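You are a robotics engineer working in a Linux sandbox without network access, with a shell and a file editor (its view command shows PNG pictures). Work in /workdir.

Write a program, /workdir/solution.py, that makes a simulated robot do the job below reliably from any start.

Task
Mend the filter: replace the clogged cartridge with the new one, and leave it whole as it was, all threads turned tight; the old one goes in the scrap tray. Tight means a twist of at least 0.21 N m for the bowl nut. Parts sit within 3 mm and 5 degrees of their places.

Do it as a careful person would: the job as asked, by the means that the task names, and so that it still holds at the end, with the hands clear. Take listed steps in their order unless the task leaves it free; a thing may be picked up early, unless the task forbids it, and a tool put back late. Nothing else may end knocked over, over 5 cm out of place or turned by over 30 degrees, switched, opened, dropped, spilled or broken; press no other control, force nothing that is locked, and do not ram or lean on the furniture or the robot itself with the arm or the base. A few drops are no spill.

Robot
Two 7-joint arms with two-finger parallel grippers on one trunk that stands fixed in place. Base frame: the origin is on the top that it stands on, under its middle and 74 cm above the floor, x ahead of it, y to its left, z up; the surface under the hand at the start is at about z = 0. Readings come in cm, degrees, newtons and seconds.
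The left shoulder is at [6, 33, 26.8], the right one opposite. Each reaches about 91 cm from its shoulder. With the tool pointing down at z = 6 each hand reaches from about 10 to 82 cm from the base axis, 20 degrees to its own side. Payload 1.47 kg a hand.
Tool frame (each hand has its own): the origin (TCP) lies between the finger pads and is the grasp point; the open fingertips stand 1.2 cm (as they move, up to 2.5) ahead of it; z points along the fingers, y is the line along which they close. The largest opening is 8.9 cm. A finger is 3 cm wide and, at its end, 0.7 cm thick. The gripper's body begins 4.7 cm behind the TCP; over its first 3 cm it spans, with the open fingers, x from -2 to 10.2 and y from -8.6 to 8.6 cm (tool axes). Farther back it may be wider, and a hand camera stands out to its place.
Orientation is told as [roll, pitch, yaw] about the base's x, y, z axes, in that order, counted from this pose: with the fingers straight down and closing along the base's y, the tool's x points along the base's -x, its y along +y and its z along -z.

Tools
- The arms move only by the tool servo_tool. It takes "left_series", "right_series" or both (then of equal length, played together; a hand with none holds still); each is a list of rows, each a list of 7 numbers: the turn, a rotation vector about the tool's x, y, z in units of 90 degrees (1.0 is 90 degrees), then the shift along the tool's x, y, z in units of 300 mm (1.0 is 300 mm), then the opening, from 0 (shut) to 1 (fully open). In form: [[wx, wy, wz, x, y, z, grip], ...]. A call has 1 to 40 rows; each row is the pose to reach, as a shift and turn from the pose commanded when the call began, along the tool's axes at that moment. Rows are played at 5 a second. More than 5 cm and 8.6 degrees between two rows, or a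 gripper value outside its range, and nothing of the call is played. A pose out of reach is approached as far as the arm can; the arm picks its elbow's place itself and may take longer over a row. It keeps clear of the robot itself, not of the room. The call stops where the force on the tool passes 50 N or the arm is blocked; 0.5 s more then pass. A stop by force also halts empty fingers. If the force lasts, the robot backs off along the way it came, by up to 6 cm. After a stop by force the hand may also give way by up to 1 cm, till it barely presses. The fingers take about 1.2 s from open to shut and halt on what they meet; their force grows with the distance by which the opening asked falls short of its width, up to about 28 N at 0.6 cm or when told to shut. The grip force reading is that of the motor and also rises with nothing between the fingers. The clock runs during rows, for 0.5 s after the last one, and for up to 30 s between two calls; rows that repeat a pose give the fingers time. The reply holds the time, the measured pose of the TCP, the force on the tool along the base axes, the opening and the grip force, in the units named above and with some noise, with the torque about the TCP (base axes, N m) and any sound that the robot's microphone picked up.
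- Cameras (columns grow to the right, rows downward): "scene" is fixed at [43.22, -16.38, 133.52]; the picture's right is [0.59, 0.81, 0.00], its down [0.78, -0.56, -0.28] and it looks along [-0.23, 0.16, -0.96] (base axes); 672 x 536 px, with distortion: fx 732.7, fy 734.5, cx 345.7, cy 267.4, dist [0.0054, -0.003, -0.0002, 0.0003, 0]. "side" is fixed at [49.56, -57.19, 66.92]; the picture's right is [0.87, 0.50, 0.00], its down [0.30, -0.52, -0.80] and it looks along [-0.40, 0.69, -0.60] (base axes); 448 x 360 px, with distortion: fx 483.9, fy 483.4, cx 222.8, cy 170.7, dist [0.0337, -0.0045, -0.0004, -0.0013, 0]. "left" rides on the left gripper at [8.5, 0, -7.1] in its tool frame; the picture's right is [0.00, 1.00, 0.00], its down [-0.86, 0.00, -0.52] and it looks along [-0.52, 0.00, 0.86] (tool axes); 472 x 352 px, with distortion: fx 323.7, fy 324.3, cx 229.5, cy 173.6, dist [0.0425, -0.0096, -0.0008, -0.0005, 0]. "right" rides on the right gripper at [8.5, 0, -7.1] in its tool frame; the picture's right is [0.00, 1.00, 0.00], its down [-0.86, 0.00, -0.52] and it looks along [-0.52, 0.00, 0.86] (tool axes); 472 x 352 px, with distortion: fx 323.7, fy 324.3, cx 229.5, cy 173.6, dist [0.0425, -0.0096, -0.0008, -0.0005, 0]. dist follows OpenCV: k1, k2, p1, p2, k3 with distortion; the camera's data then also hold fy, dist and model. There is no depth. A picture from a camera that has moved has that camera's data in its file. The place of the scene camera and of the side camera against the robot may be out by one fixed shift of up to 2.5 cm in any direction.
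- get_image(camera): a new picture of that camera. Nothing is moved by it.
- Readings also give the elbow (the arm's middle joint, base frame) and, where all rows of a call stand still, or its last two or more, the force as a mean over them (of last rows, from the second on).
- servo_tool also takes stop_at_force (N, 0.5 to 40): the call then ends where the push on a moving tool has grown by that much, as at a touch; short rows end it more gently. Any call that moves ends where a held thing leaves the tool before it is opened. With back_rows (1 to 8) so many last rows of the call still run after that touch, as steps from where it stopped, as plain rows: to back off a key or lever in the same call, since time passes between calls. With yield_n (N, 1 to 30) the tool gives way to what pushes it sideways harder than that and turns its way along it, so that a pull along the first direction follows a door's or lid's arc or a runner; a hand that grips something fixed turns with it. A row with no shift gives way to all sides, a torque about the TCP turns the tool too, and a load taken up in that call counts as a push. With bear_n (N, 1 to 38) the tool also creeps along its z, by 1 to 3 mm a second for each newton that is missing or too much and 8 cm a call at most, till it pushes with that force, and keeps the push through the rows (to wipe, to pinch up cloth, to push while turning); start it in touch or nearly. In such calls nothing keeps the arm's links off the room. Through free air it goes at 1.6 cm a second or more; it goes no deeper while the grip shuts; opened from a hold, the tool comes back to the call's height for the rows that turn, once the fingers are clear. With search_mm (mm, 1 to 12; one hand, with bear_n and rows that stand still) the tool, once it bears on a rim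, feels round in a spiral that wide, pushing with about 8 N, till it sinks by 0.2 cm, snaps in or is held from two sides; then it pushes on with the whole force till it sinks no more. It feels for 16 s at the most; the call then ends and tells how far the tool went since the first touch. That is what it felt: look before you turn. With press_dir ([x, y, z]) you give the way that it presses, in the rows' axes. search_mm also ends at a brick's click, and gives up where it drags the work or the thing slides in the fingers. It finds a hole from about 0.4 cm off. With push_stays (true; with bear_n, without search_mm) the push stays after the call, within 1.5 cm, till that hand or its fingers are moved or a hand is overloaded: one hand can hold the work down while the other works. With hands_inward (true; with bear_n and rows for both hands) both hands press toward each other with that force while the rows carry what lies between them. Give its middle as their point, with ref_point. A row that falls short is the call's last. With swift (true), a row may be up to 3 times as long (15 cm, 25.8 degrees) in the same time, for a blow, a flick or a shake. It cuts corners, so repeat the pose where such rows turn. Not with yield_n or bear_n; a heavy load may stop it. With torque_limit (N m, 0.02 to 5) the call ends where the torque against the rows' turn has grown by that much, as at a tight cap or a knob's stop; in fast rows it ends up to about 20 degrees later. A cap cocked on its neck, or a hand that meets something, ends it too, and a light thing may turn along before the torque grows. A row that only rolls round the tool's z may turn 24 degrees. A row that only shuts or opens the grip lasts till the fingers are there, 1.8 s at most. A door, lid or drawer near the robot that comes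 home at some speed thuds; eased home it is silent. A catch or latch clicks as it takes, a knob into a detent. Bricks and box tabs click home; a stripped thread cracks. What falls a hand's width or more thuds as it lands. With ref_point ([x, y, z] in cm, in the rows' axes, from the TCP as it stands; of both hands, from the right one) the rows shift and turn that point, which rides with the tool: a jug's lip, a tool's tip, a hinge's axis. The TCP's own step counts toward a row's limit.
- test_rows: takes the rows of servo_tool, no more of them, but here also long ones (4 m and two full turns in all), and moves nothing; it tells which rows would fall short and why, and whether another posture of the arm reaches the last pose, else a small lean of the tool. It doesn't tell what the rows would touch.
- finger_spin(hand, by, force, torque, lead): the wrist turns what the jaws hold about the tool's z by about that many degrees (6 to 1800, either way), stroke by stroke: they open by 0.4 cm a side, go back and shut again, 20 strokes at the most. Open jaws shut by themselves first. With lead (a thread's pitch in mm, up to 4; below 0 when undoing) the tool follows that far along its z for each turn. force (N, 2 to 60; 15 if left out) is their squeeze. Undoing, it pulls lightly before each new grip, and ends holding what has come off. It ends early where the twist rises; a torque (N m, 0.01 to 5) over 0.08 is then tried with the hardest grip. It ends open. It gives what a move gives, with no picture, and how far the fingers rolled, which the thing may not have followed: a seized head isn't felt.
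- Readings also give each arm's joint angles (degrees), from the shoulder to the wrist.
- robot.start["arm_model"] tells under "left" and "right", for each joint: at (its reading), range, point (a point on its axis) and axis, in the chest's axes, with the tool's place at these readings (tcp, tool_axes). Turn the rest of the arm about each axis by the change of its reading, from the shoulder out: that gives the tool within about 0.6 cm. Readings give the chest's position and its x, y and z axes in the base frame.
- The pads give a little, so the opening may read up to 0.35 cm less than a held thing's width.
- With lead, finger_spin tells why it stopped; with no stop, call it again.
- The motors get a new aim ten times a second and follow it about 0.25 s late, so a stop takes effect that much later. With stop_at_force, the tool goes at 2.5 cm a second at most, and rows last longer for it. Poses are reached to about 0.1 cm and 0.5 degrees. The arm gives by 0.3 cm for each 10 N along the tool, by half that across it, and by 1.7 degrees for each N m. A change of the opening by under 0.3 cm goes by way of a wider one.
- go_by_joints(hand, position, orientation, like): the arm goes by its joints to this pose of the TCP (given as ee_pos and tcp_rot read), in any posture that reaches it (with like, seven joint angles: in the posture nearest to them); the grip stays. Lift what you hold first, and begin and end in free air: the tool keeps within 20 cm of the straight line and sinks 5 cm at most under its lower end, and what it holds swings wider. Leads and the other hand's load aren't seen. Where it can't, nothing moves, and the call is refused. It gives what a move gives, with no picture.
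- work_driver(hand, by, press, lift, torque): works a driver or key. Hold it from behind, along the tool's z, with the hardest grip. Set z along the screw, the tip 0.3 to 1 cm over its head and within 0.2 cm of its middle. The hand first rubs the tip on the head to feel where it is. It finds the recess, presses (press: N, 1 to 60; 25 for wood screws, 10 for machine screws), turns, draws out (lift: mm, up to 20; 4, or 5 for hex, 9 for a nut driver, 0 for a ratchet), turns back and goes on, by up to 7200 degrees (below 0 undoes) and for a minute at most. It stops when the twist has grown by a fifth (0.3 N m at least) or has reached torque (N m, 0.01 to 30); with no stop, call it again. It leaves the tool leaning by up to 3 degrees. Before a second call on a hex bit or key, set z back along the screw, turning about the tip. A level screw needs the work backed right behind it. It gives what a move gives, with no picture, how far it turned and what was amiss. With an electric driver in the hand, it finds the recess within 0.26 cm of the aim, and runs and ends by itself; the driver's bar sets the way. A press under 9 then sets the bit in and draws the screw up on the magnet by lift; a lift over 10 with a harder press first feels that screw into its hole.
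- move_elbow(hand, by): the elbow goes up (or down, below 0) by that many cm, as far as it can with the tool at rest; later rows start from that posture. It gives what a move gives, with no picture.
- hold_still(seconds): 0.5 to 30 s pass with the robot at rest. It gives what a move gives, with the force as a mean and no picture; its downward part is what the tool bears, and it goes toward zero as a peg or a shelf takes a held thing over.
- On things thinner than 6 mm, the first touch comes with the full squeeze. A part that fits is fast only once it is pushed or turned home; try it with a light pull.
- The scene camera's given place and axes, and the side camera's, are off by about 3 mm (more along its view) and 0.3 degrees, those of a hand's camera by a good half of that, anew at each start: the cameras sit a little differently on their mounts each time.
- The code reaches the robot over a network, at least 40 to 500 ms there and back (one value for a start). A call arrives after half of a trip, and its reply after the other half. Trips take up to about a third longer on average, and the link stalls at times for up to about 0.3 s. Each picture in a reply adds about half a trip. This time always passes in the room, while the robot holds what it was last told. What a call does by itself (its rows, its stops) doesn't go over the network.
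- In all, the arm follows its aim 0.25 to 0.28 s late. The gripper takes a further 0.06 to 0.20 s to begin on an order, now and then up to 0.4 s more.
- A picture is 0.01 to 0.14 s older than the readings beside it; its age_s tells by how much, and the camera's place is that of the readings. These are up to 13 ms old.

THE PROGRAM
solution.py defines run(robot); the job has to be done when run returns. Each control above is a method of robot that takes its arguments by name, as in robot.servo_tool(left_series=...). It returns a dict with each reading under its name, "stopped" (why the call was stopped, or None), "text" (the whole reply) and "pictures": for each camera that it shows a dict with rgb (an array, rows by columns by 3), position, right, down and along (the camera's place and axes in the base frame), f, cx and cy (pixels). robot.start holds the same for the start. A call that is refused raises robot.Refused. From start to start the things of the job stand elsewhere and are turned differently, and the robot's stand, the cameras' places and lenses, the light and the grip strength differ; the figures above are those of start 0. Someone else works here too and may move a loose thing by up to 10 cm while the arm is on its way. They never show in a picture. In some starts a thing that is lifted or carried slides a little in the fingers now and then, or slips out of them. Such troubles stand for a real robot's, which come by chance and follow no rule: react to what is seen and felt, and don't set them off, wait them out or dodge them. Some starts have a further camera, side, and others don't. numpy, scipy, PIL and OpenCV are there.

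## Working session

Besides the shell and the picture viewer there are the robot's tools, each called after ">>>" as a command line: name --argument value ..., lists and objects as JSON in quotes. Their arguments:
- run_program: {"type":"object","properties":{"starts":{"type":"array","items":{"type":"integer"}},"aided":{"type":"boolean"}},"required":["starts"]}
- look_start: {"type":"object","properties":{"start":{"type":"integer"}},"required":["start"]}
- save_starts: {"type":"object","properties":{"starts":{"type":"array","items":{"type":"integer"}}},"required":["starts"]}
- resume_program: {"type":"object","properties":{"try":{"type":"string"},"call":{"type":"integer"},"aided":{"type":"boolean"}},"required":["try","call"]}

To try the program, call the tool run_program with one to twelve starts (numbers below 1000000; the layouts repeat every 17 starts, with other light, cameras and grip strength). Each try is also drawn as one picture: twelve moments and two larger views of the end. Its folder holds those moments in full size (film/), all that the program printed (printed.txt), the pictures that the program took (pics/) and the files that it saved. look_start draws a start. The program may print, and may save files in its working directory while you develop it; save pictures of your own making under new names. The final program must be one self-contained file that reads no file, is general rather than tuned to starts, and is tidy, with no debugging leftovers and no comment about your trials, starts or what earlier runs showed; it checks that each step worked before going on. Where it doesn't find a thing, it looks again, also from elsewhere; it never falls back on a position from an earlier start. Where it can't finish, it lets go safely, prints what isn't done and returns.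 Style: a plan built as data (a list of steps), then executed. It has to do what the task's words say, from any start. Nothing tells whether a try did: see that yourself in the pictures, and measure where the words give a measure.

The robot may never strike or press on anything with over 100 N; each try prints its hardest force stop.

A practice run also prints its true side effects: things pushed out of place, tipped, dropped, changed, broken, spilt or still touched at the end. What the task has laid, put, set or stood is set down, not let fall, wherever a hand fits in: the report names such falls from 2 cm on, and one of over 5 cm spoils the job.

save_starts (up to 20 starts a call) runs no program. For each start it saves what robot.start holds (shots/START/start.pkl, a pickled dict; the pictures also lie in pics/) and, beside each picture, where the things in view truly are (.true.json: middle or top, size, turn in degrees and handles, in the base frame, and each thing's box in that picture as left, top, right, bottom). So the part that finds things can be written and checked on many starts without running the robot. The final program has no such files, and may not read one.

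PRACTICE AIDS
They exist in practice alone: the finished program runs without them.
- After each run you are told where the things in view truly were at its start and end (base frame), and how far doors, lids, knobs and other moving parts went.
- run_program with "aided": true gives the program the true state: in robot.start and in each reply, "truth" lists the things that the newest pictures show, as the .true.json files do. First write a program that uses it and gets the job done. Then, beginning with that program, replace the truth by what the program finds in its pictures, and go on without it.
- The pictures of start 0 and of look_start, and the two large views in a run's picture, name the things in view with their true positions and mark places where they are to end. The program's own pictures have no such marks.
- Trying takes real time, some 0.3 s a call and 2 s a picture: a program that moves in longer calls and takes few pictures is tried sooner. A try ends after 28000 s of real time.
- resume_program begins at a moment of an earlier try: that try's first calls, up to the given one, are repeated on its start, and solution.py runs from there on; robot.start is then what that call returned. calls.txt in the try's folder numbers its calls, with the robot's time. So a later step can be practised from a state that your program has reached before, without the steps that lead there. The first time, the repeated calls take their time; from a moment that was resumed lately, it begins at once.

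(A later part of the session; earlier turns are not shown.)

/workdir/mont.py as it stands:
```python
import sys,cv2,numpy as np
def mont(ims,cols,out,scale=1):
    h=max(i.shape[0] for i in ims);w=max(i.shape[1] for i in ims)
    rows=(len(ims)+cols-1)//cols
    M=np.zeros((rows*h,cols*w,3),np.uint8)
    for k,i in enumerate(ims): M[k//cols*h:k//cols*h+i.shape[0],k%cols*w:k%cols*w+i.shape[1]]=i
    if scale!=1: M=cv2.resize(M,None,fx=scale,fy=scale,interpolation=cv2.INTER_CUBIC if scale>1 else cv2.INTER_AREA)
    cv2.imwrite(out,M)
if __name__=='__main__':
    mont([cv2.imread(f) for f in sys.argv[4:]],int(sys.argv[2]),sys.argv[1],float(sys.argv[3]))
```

View /workdir/v/s1.png

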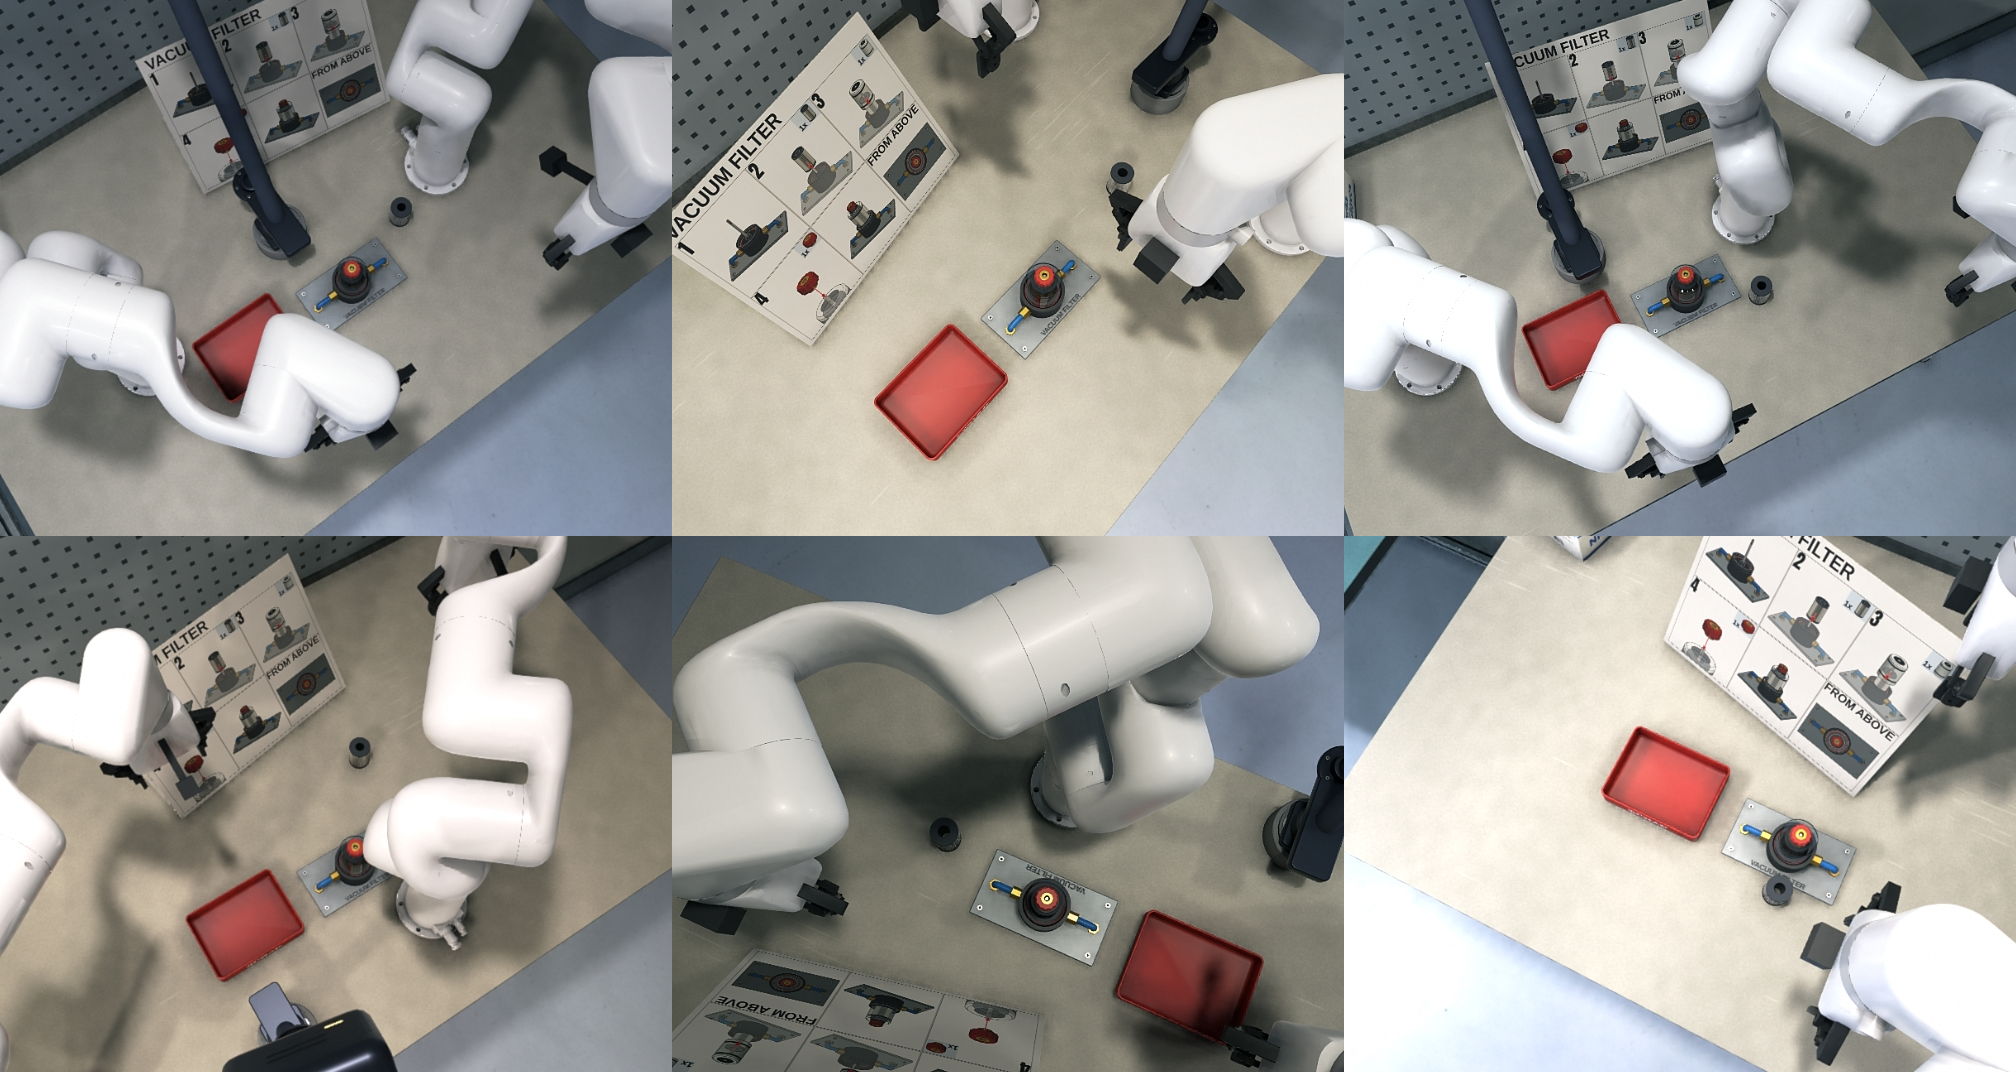

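View /workdir/v/s2.png

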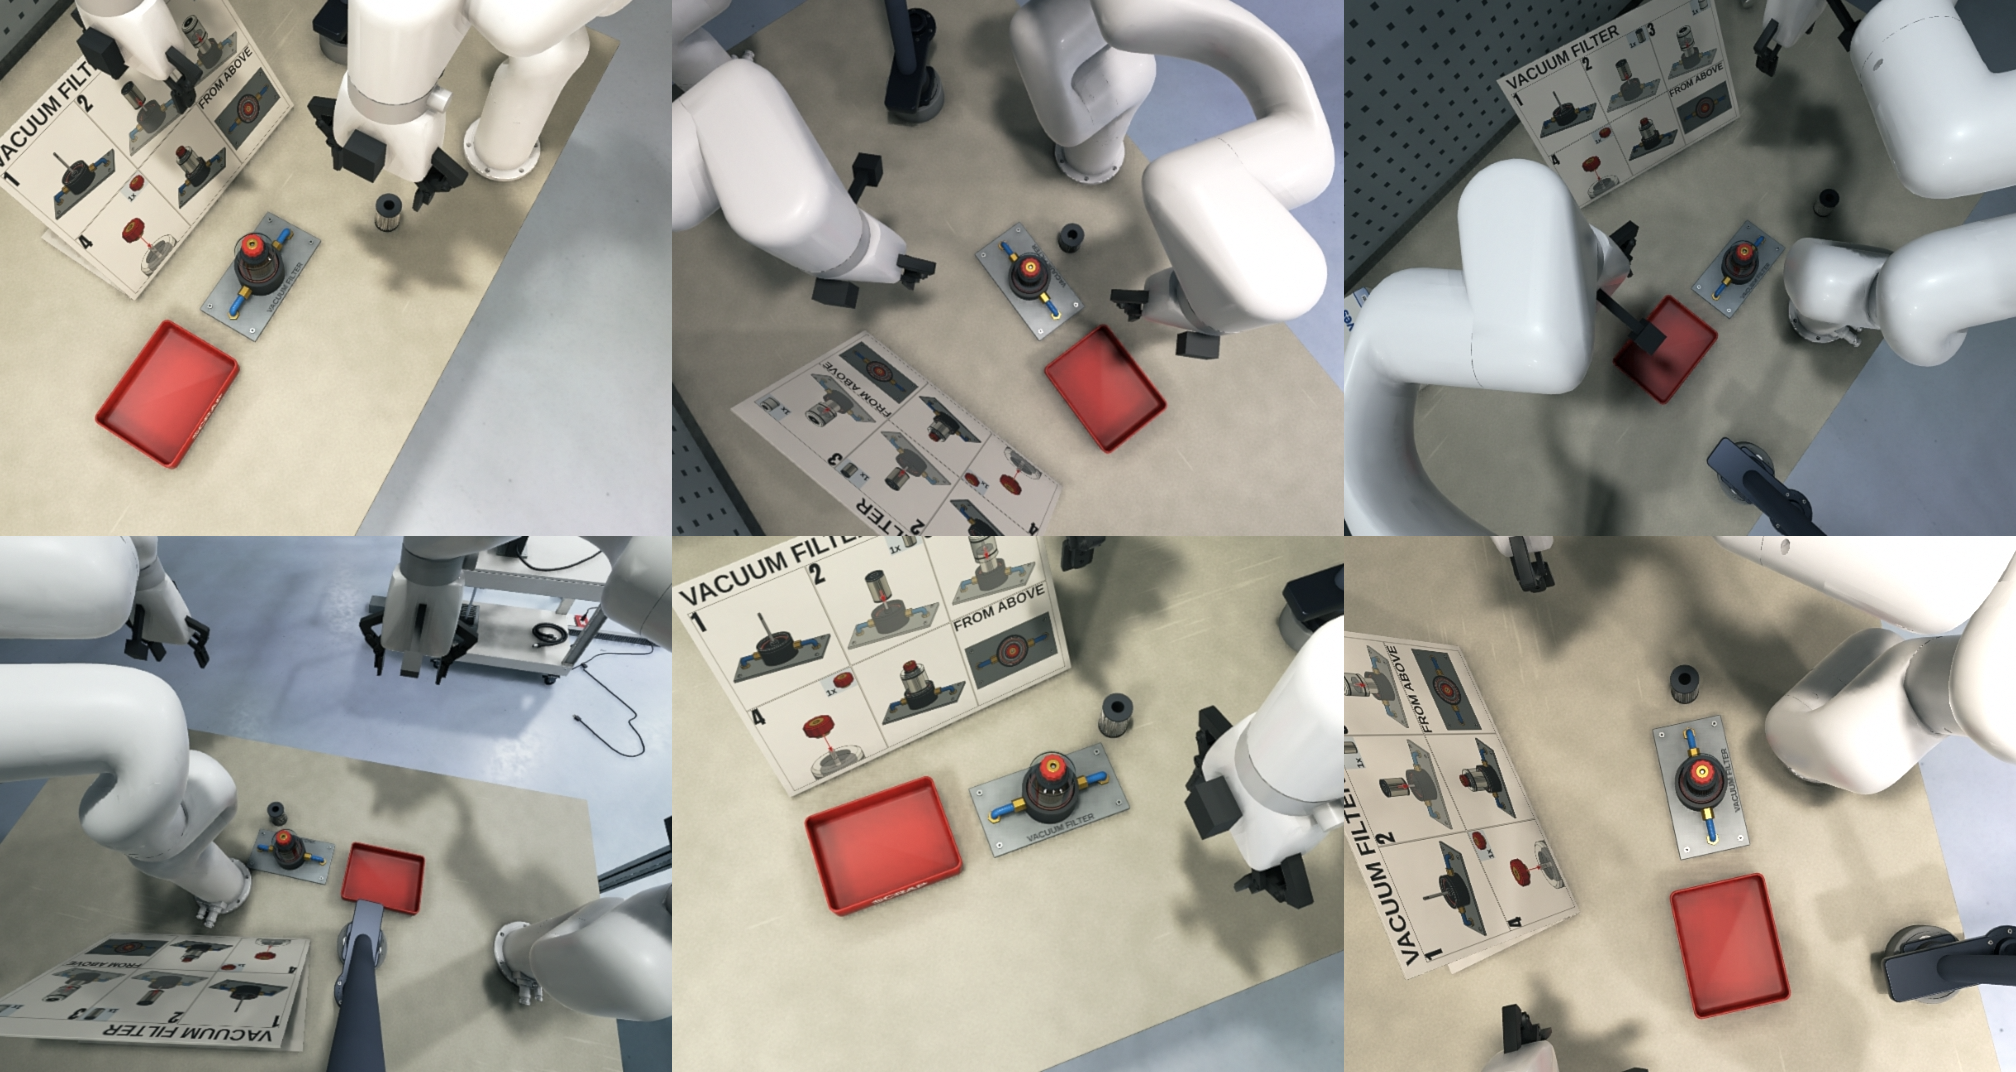

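View /workdir/v/s3.png

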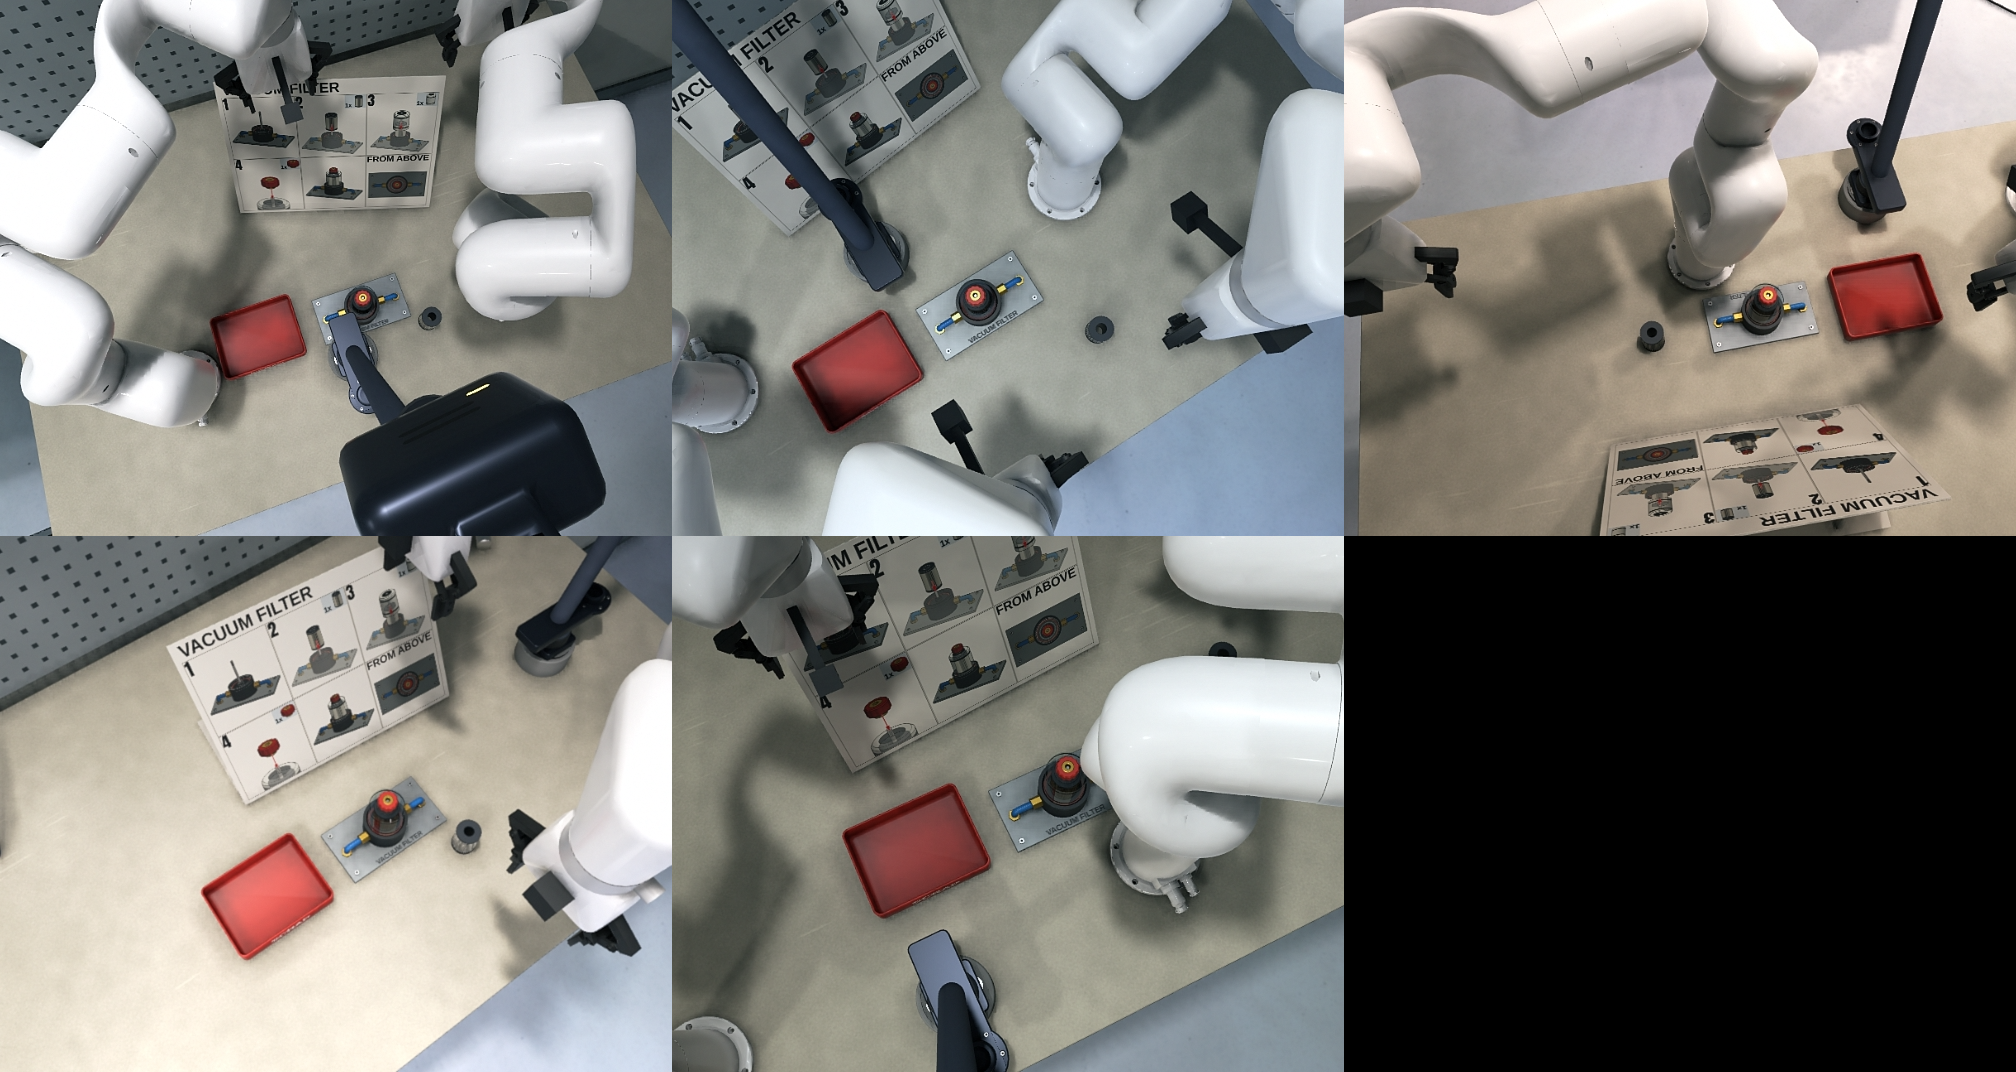

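View /workdir/v/d1.png

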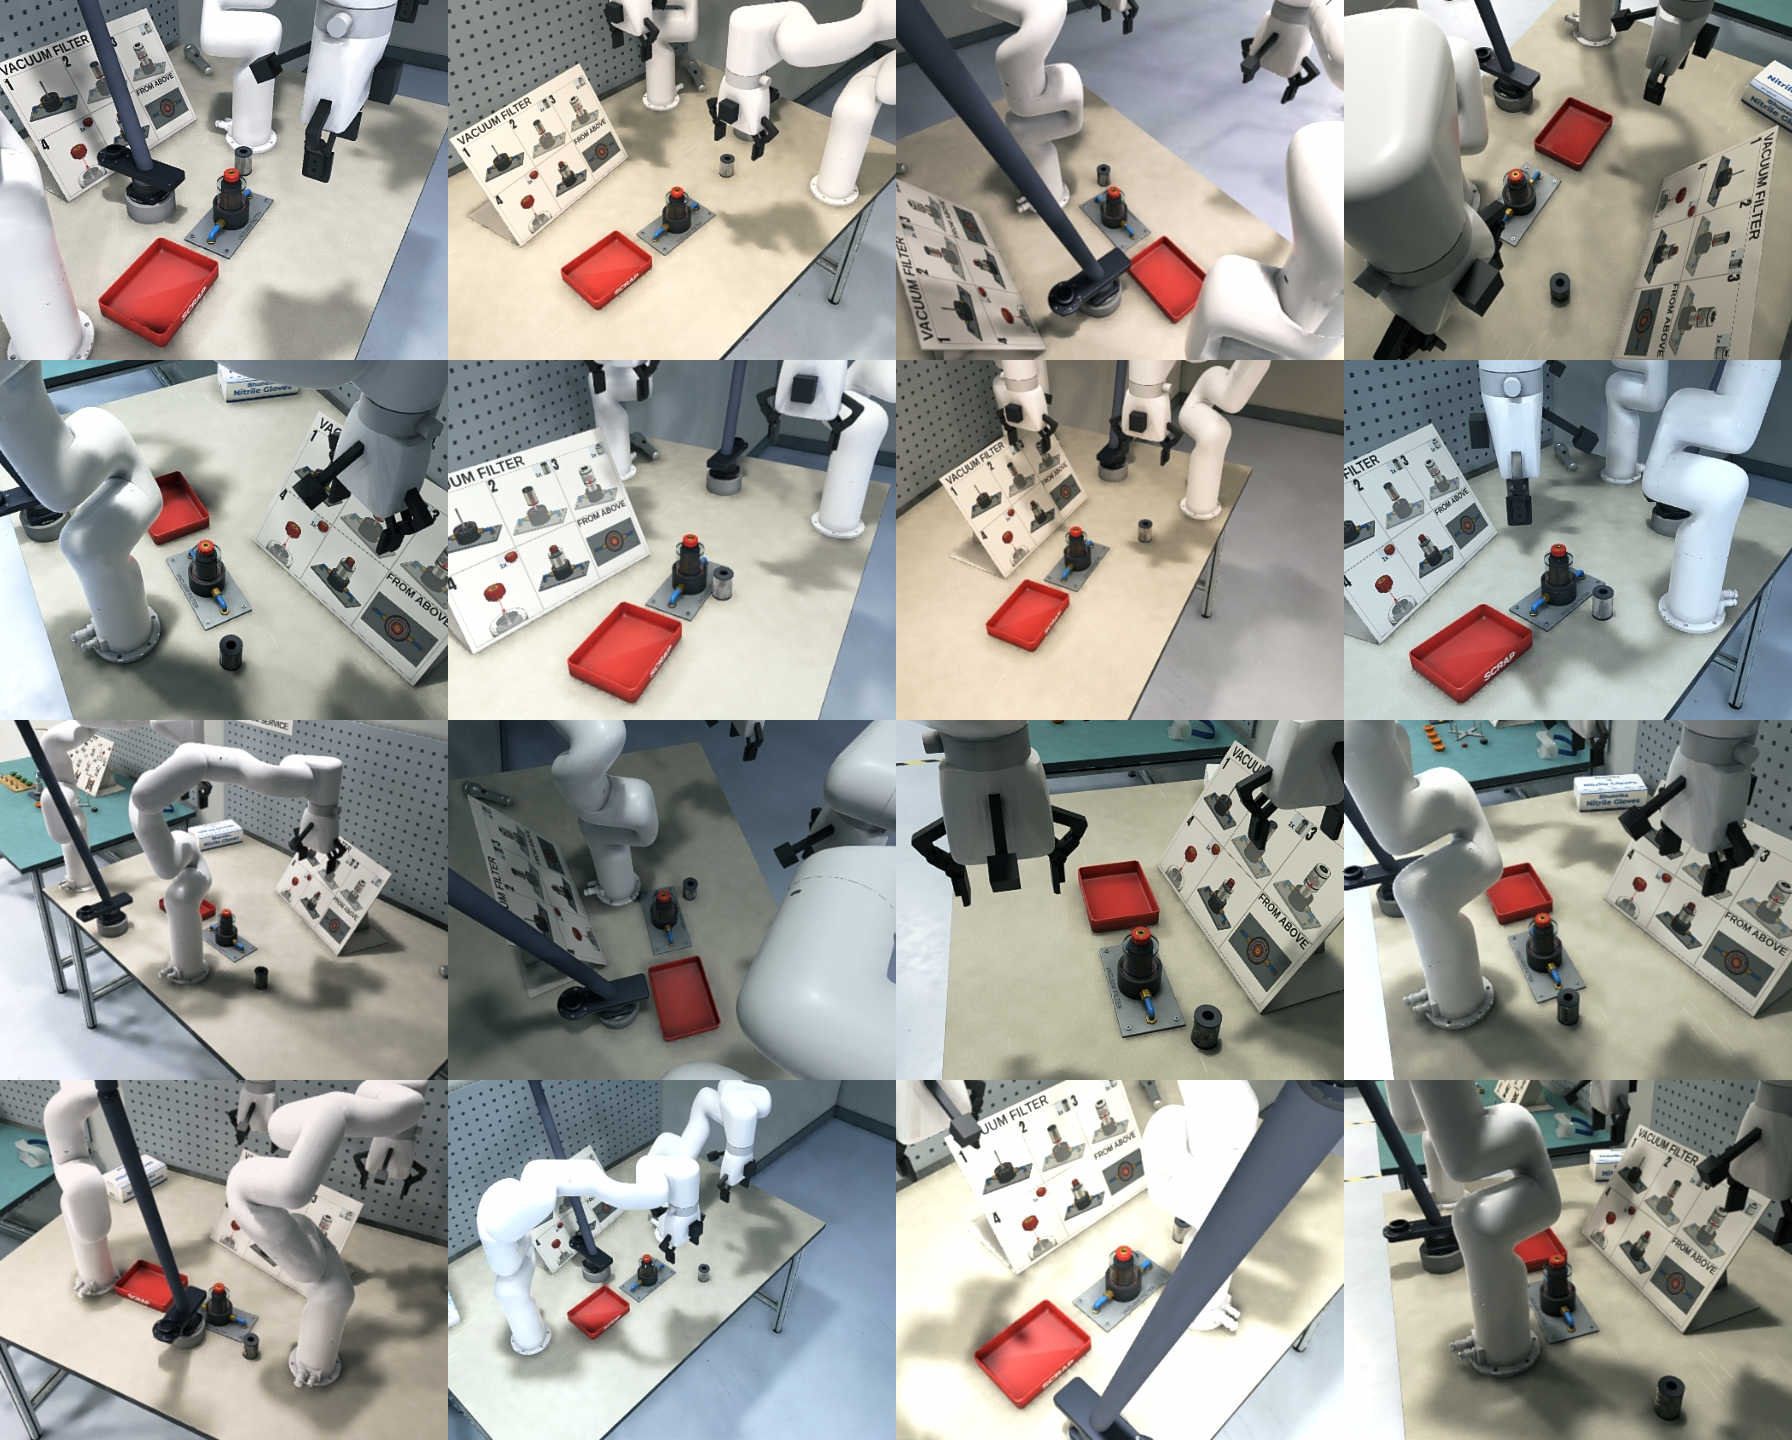

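```bash
cd /workdir; mkdir -p dev; cat > dev/lib0.py <<'E'
import numpy as np, cv2, pickle
from scipy.spatial.transform import Rotation as Rot
R0=np.diag([-1.,1,-1])
def ori(yaw=0,pitch=0,roll=0): return Rot.from_euler('xyz',[roll,pitch,yaw],degrees=True).as_matrix()@R0
class H:
    def __init__(s,robot,side):
        s.r=robot;s.side=side;s.last=robot.start;s.g=min(1,robot.start[side+'_grip_width']/8.9);s.n=0
    @property
    def p(s): return np.array(s.last[s.side+'_ee_pos'],float)
    @property
    def R(s):
        r=s.last[s.side+'_tcp_rot'];return ori(r[2],r[1],r[0])
    def show(s,tag,full=False):
        L=s.last;k=s.side+'_'
        print(tag,'t',L['clock'],L[k+'ee_pos'],L[k+'tcp_rot'],'F',L[k+'wrist_force'],'T',L[k+'ft_torque'],'w',L[k+'grip_width'],L[k+'finger_force'],'q',L[k+'joint angles'],'STOP',L['stopped'])
        ex=[l for l in L['text'].split('\n') if not l.startswith(('left_','right_','chest','clock'))]
        if ex: print('    ',' | '.join(ex))
    def servo(s,rows,**kw):
        s.last=s.r.servo_tool(**{s.side+'_series':[list(map(float,r)) for r in rows]},**kw);return s.last
    def rows(s,p,R=None,g=None,step=4,turn=8):
        R=s.R if R is None else R
        if g is not None: s.g=g
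        d=s.R.T@(np.array(p,float)-s.p);w=Rot.from_matrix(s.R.T@R).as_rotvec(degrees=True)
        n=max(1,int(np.ceil(max(np.linalg.norm(d)/step,np.linalg.norm(w)/turn))))
        return [[*(w*k/n/90),*(d*k/n/30),s.g] for k in range(1,n+1)]
    def move(s,p,R=None,g=None,step=4,turn=8,**kw):
        return s.servo(s.rows(p,R,g,step,turn)[:40],**kw)
    def grip(s,g,n=1):
        s.g=g;return s.servo([[0]*6+[g]]*n)
    def pic(s,cam=None,name=None):
        cam=cam or s.side
        r=s.r.get_image(camera=cam);p=r['pictures'][cam]
        s.n+=1
        pickle.dump(dict(pic=p,pos=s.p,R=s.R,truth=r.get('truth'),w=s.last[s.side+'_grip_width']),open(f'{name or "p"}_{s.n:02d}.pkl','wb'))
        return p
def truth(r,name):
    T=r['truth'];T=T['things'] if isinstance(T,dict) else T
    for t in T:
        if t['name']==name: return np.array(t.get('centre',t.get('top')),float)
E
cat > dev/t1.py <<'E'
def run(robot):
    h=H(robot,'left')
    print(robot.start['truth'])
    c=truth(robot.start,'bowl nut')
    r=h.move([c[0],c[1],25],ori(0));h.show('above');print(r.keys(),r['pictures'].keys())
    h.pic()
    h.move([c[0],c[1],16],ori(0));h.show('low');h.pic()
    h.move([c[0],c[1],16],ori(-90));h.show('low');h.pic()
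    h.move([c[0],c[1]+10,22],ori(-90)@Rot.from_euler('y',-40,degrees=True).as_matrix());h.show('leaflet');h.pic()
    h.move([c[0],c[1]+7,9],ori(-90)@Rot.from_euler('y',-25,degrees=True).as_matrix());h.show('side');h.pic()
    h.move([c[0],c[1]+7,18],ori(-90))
    h.move([c[0],c[1],16],ori(-90))
    h.move([c[0],c[1],13],ori(-90),g=0.55,step=1,stop_at_force=5);h.show('at');h.pic()
    h.grip(0);h.show('grip');h.pic()
    h.last=robot.finger_spin(hand='left',by=-1800,force=25,lead=-1.0);h.show('spin')
    h.pic()
    h.pic('side')
E
cat dev/lib0.py dev/t1.py > solution.py
```

```text
(no output)
```

>>> run_program --starts '[1]' --aided true

```text
start 1: the program ran to its end; ended at 16 s after 19 calls; force stops 0; side effects: none; picture: runs/002_start1/film.png
truly, at the start (base frame, cm): new cartridge middle [20.5, 7.3, 2.8], turned 99.0 degrees; filter bowl middle [45.0, 11.0, 7.2], turned -180.0 degrees; bowl nut middle [45.0, 11.0, 11.2], turned -180.0 degrees; clogged cartridge middle [45.0, 11.0, 6.8], turned 180.0 degrees; scrap top [67.0, 10.0, 0.4], turned 180.0 degrees; vacuum filter leaflet middle [57.3, -23.8, 13.3], turned -170.0 degrees; scrap tray middle [67.0, 10.0, 1.8], turned 180.0 degrees
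truly, at the end (base frame, cm): new cartridge middle [20.5, 7.3, 2.8], turned 99.0 degrees; filter bowl middle [45.0, 11.0, 7.2], turned -180.0 degrees; bowl nut middle [45.0, 11.0, 11.2], turned -180.0 degrees; clogged cartridge middle [45.0, 11.0, 6.8], turned 180.0 degrees; scrap top [67.0, 10.0, 0.4], turned 180.0 degrees; scrap tray middle [67.0, 10.0, 1.8], turned 180.0 degrees; vacuum filter leaflet middle [57.3, -23.8, 13.3], turned -170.0 degrees
ight_ft_torque', 'right_grip_width', 'right_finger_force', 'right_joint angles', 'right_elbow', "left joints allow a turn about the tool's z of", 'chest position', 'chest axes', 'truth', 'pictures']) dict_keys([])
low t 4.1 [44.9, 10.91, 15.79] [0.0, 0.0, 0.0] F [0.0, 0.2, 0.1] T [0.01, -0.05, 0.03] w 8.88 0.0 q [97.6, 2.1, -68.3, 128.2, 2.5, 51.0, -152.3] STOP None
     left joints allow a turn about the tool's z of: [20.0, -360.0]
low t 7.4 [45.06, 10.97, 15.97] [-0.2, -0.1, -77.4] F [1.0, 0.3, -0.1] T [-0.02, 0.0, -0.02] w 8.88 0.1 q [142.6, -100.1, -63.3, 120.3, -85.1, 118.0, -175.6] STOP None
     left hand out of reach, approached as far as the arm can: row 11 (row 11: joint 7 at its end (1 is at the shoulder); short by 0.0 cm and 5.0 degrees) | left joints allow a turn about the tool's z of: [0.0, -350.0]
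leaflet t 8.2 [44.98, 11.02, 16.04] [0.0, -0.5, -77.4] F [0.1, -0.2, -0.9] T [-0.02, 0.03, 0.0] w 8.88 0.1 q [144.8, -104.9, -60.1, 120.8, -88.3, 122.6, -175.3] STOP None
     left hand out of reach, approached as far as the arm can: row 1 (row 1: joint 7 at its end (1 is at the shoulder); short by 1.8 cm and 7.0 degrees) | left joints allow a turn about the tool's z of: [0.0, -350.0]
side t 9.1 [44.98, 11.03, 16.05] [0.1, -0.4, -77.4] F [0.3, 0.7, 0.3] T [-0.01, 0.0, -0.06] w 8.88 0.0 q [144.8, -104.8, -60.2, 120.8, -88.3, 122.6, -175.3] STOP None
     left hand out of reach, approached as far as the arm can: row 1 (row 1: joint 7 at its end (1 is at the shoulder); short by 2.5 cm and 7.0 degrees) | left joints allow a turn about the tool's z of: [0.0, -350.0]
at t 11.9 [44.97, 11.02, 16.04] [0.1, -0.4, -77.4] F [-0.3, 0.1, 0.2] T [0.03, -0.02, -0.01] w 4.84 0.0 q [144.8, -104.8, -60.2, 120.8, -88.3, 122.6, -175.3] STOP None
     left hand out of reach, approached as far as the arm can: row 1 (row 1: joint 7 at its end (1 is at the shoulder); short by 0.8 cm and 3.0 degrees) | left joints allow a turn about the tool's z of: [0.0, -350.0]
grip t 13.4 [44.97, 11.02, 16.03] [0.1, -0.4, -77.4] F [0.4, 0.3, -0.3] T [0.0, -0.01, 0.0] w 0.0 22.9 q [144.8, -104.8, -60.2, 120.8, -88.3, 122.6, -175.3] STOP None
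     left joints allow a turn about the tool's z of: [0.0, -350.0]
spin t 15.6 [44.98, 11.03, 16.03] [0.1, -0.4, -77.4] F [0.4, -0.6, -0.4] T [-0.01, 0.0, 0.03] w 0.0 22.6 q [144.8, -104.8, -60.2, 120.8, -88.3, 122.6, -175.3] STOP the jaws are shut, and hold nothing
     fingers rolled: 0.0 | strokes: 0 | stopped: the jaws are shut, and hold nothing
```

```bash
cd /workdir; ls runs/002_start1 runs/002_start1/*/; head -c 2500 runs/002_start1/printed.txt; echo; cat runs/002_start1/calls.txt | cut -c1-200; python3 mont.py v/a.png 2 2 $(ls runs/002_start1/pics/*left.png | sed -n 2,5p)
```

```text
runs/002_start1:
calls.txt
film
film.png
p_01.pkl
p_02.pkl
p_03.pkl
p_04.pkl
p_05.pkl
p_06.pkl
p_07.pkl
p_08.pkl
p_09.pkl
pics
printed.txt
solution.py

runs/002_start1/film/:
00_0s.png
01_0s.png
02_7s.png
03_7s.png
04_7s.png
05_7s.png
06_13s.png
07_13s.png
08_13s.png
09_13s.png
10_16s.png
11_16s.png

runs/002_start1/pics/:
000_left.json
000_left.png
000_right.json
000_right.png
000_scene.json
000_scene.png
000_side.json
000_side.png
002_left.json
002_left.png
004_left.json
004_left.png
007_left.json
007_left.png
009_left.json
009_left.png
011_left.json
011_left.png
015_left.json
015_left.png
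018_left.json
018_left.png
020_left.json
020_left.png
021_side.json
021_side.png
[{'name': 'new cartridge', 'centre': [20.5, 7.3, 2.8], 'size': [4.0, 4.0, 5.5], 'yaw': 99.0, 'tilt': 0, 'foot_top_z': [0.0, 5.5]}, {'name': 'filter bowl', 'centre': [45.0, 11.0, 7.2], 'size': [5.6, 5.5, 6.3], 'yaw': -180.0, 'tilt': 0, 'foot_top_z': [4.0, 10.3]}, {'name': 'bowl nut', 'centre': [45.0, 11.0, 11.2], 'size': [3.0, 3.0, 1.8], 'yaw': -180.0, 'tilt': 0, 'foot_top_z': [10.3, 12.0]}, {'name': 'clogged cartridge', 'centre': [45.0, 11.0, 6.8], 'size': [4.0, 4.0, 5.5], 'yaw': 180.0, 'tilt': 0, 'foot_top_z': [4.0, 9.5]}, {'name': 'scrap', 'top': [67.0, 10.0, 0.4], 'size': [16.4, 12.4], 'yaw': 180.0}, {'name': 'vacuum filter leaflet', 'centre': [57.3, -23.8, 13.3], 'size': [42.0, 19.3, 26.5], 'yaw': -170.0, 'tilt': 0, 'foot_top_z': [0.0, 26.5]}, {'name': 'scrap tray', 'centre': [67.0, 10.0, 1.8], 'size': [17.0, 13.0, 3.5], 'yaw': 180.0, 'tilt': 0, 'foot_top_z': [0.0, 3.5]}]
above t 2.1 [45.09, 11.15, 25.21] [0.0, 0.0, 0.0] F [-0.6, 0.3, -1.0] T [-0.02, 0.0, 0.02] w 8.88 0.0 q [94.0, -10.9, -61.0, 118.3, -10.3, 67.3, -142.6] STOP None
     left joints allow a turn about the tool's z of: [70.0, -320.0]
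dict_keys(['stopped', 'text', 'clock', 'left_ee_pos', 'left_tcp_rot', 'left_wrist_force', 'left_ft_torque', 'left_grip_width', 'left_finger_force', 'left_joint angles', 'left_elbow', 'right_ee_pos', 'right_tcp_rot', 'right_wrist_force', 'right_ft_torque', 'right_grip_width', 'right_finger_force', 'right_joint angles', 'right_elbow', "left joints allow a turn about the tool's z of", 'chest position', 'chest axes', 'truth', 'pictures']) dict_keys([])
low t 4.1 [44.9, 10.91, 15.79] [0.0, 0.0, 0.0] F [0.0, 0.2, 0.1] T [0.01, -0.05, 0.03] w 8.88 0.0 q [97.6, 2.1, -68.3, 128.2, 2.5, 51.0, -152.3] STOP None
     left joints allow a turn about the tool's z of: [20.0, -360.0]
low t 7.4 [45.06, 10.97, 15.97] [-0.2, -0.1, -77.4] F [1.0, 0.3, -0.1] T [-0.02, 0.0, -0.02] w 8.88 0.1 q [142.6, -100.1, -63.3, 120.3, -85.1, 118.0, -175.6] STOP None
     left hand out of reach, approached as far as the arm can: row 11 (row 11: joint 7 at its end (1 is at the shoulder); short by 0.0 cm and 5.0 degrees) | left joints allow a turn about the tool's z of: [0.0, -350.0]
leaflet t 8.2 [44.98, 11.02, 16.04] [0.0, -0.5, -77.4] F [0.1, -0.2, -0.9] T [-0.02, 0.03, 0.0] w 8.88 0.1 q [144.8, -104.9, -60.1, 120.8, -88.3, 122.6, -175.3] STOP None
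     left hand out of reach, approached as far as the arm can: row 1 (row 1: joint 7 at its end (1 is at the shoulder); short by 1.8 cm and 7.0 de
1 2.1 s servo_tool
2 2.2 s get_image
3 4.1 s servo_tool
4 4.2 s get_image
5 7.4 s servo_tool
6 7.4 s get_image
7 8.2 s servo_tool
8 8.3 s get_image
9 9.1 s servo_tool
10 9.1 s get_image
11 9.9 s servo_tool
12 10.7 s servo_tool
13 11.9 s servo_tool
14 12.0 s get_image
15 13.4 s servo_tool
16 13.4 s get_image
17 15.6 s finger_spin
18 15.6 s get_image
19 15.7 s get_image
```

View /workdir/v/a.png

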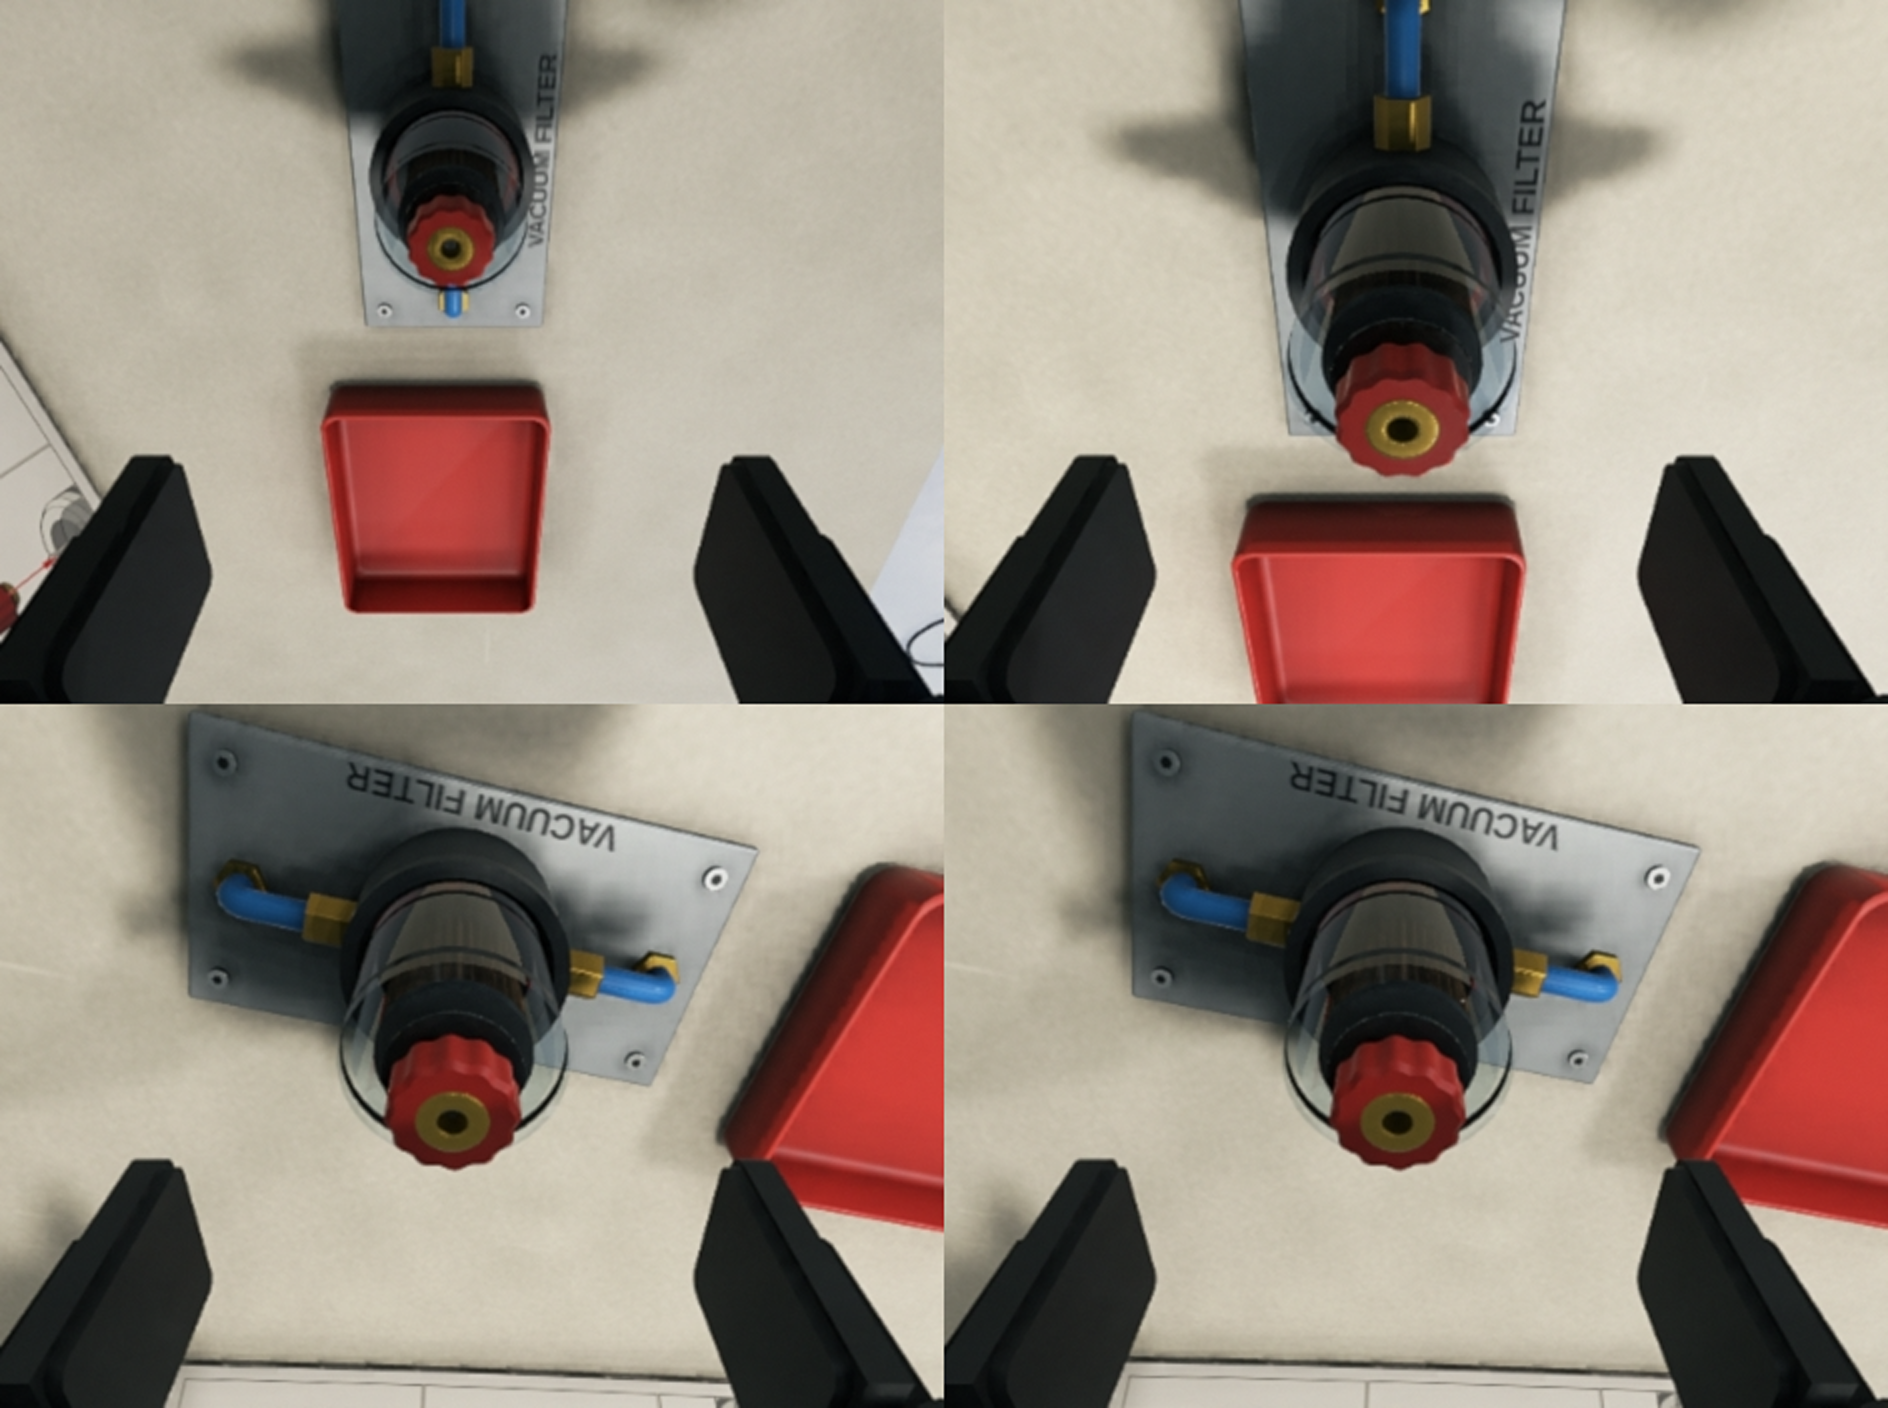

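```bash
cd /workdir; cat > dev/t1.py <<'E'
def T(h,*names):
    r=h.last
    for t in r['truth']:
        if t['name'] in names: print('      truth',t['name'],t['centre'],t['yaw'],t['tilt'],t['foot_top_z'])
def run(robot):
    h=H(robot,'left')
    c=truth(robot.start,'bowl nut')
    R=ori(100)
    h.move([c[0],c[1],25],R);h.show('above')
    h.move([c[0],c[1],16],R,g=0.55);h.move([c[0],c[1],16],R);h.show('low');h.pic()
    h.move([c[0],c[1],13.0],R,step=1,stop_at_force=5);h.show('at')
    h.move([c[0],c[1],13.0],R);h.show('at');h.pic()
    h.grip(0);h.show('grip');h.pic()
    h.last=robot.finger_spin(hand='left',by=-360,force=25,lead=-1.0);h.show('spin');h.pic();T(h,'bowl nut')
    h.last=robot.finger_spin(hand='left',by=-1800,force=25,lead=-1.0);h.show('spin');h.pic();T(h,'bowl nut')
    h.pic('side')
E
cat dev/lib0.py dev/t1.py > solution.py
```

```text
(no output)
```

>>> run_program --starts '[1]' --aided true

```text
start 1: the program ran to its end; ended at 109 s after 14 calls; force stops 0; side effects: none; picture: runs/003_start1/film.png
truly, at the start (base frame, cm): new cartridge middle [20.5, 7.3, 2.8], turned 99.0 degrees; filter bowl middle [45.0, 11.0, 7.2], turned -180.0 degrees; bowl nut middle [45.0, 11.0, 11.2], turned -180.0 degrees; clogged cartridge middle [45.0, 11.0, 6.8], turned 180.0 degrees; scrap top [67.0, 10.0, 0.4], turned 180.0 degrees; vacuum filter leaflet middle [57.3, -23.8, 13.3], turned -170.0 degrees; scrap tray middle [67.0, 10.0, 1.8], turned 180.0 degrees
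truly, at the end (base frame, cm): new cartridge middle [20.5, 7.3, 2.8], turned 99.0 degrees; filter bowl middle [45.0, 11.0, 7.2], turned -180.0 degrees; bowl nut middle [45.0, 11.0, 11.5], turned 27.0 degrees; clogged cartridge middle [45.0, 11.0, 6.8], turned 180.0 degrees; scrap top [67.0, 10.0, 0.4], turned 180.0 degrees; scrap tray middle [67.0, 10.0, 1.8], turned 180.0 degrees; vacuum filter leaflet middle [57.3, -23.8, 13.3], turned -170.0 degrees
above t 3.2 [45.04, 10.93, 25.06] [0.0, 0.1, 99.9] F [-0.3, 0.1, 0.6] T [-0.01, 0.0, -0.03] w 8.88 0.0 q [67.3, -6.1, -36.5, 118.6, -3.8, 66.3, -47.5] STOP None
     left joints allow a turn about the tool's z of: [130.0, -220.0]
low t 5.1 [45.03, 10.88, 16.01] [-0.3, -0.3, 99.9] F [0.6, -0.7, -0.5] T [0.02, 0.0, 0.04] w 4.88 0.1 q [65.8, 1.0, -36.1, 127.9, 0.2, 51.3, -50.6] STOP None
     left joints allow a turn about the tool's z of: [120.0, -220.0]
at t 6.9 [44.99, 11.12, 12.93] [0.2, 0.0, 100.0] F [-0.4, 0.2, 0.2] T [0.03, -0.01, 0.0] w 4.88 0.0 q [64.7, 4.4, -35.7, 130.2, 3.7, 46.4, -53.4] STOP None
     left joints allow a turn about the tool's z of: [120.0, -270.0]
at t 7.7 [44.98, 10.92, 13.03] [0.1, 0.0, 100.0] F [0.6, 0.1, -0.1] T [0.0, -0.03, 0.02] w 4.88 0.2 q [64.8, 4.5, -35.6, 129.9, 3.7, 46.6, -53.3] STOP None
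     left joints allow a turn about the tool's z of: [120.0, -270.0]
grip t 9.1 [45.0, 10.93, 13.02] [-0.1, 0.4, 100.0] F [-0.1, -0.3, 1.8] T [-0.06, -0.07, 0.0] w 2.97 28.2 q [64.8, 4.2, -35.6, 130.3, 3.7, 46.1, -53.4] STOP None
     left joints allow a turn about the tool's z of: [120.0, -270.0]
spin t 33.5 [45.02, 10.95, 13.09] [0.0, 0.0, -80.2] F [-0.5, -1.3, 0.5] T [0.02, 0.01, -0.01] w 4.44 0.1 q [54.8, 3.9, -25.5, 130.0, 2.3, 46.6, 127.5] STOP None
     fingers rolled: -360.0 | strokes: 3
      truth bowl nut [45.0, 11.0, 11.3] 179.0 0 [10.4, 12.1]
spin t 108.9 [45.03, 10.98, 13.31] [-0.1, 0.4, -50.9] F [-0.2, 0.6, 0.0] T [-0.02, -0.03, 0.01] w 4.4 0.1 q [28.2, 3.5, 1.3, 129.4, -0.2, 47.4, 158.7] STOP None
     fingers rolled: -930.0 | strokes: 6
      truth bowl nut [45.0, 11.0, 11.5] 27.0 0 [10.7, 12.4]
```

```bash
cd /workdir; cat >> dev/lib0.py <<'E'
def T(h,*names):
    r=h.last
    for t in r['truth']:
        if t['name'] in names: print('      truth',t['name'],t['centre'],t['yaw'],t['tilt'],t['foot_top_z'])
E
cat > dev/t1.py <<'E'
def run(robot):
    h=H(robot,'left')
    for i in range(4):
        h.last=robot.finger_spin(hand='left',by=-1800,force=25,lead=-1.0);h.show('spin');h.pic();T(h,'bowl nut')
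        if h.last['left_grip_width']<3.3: break
    h.pic('side')
E
cat dev/lib0.py dev/t1.py > solution.py
```

```text
(no output)
```

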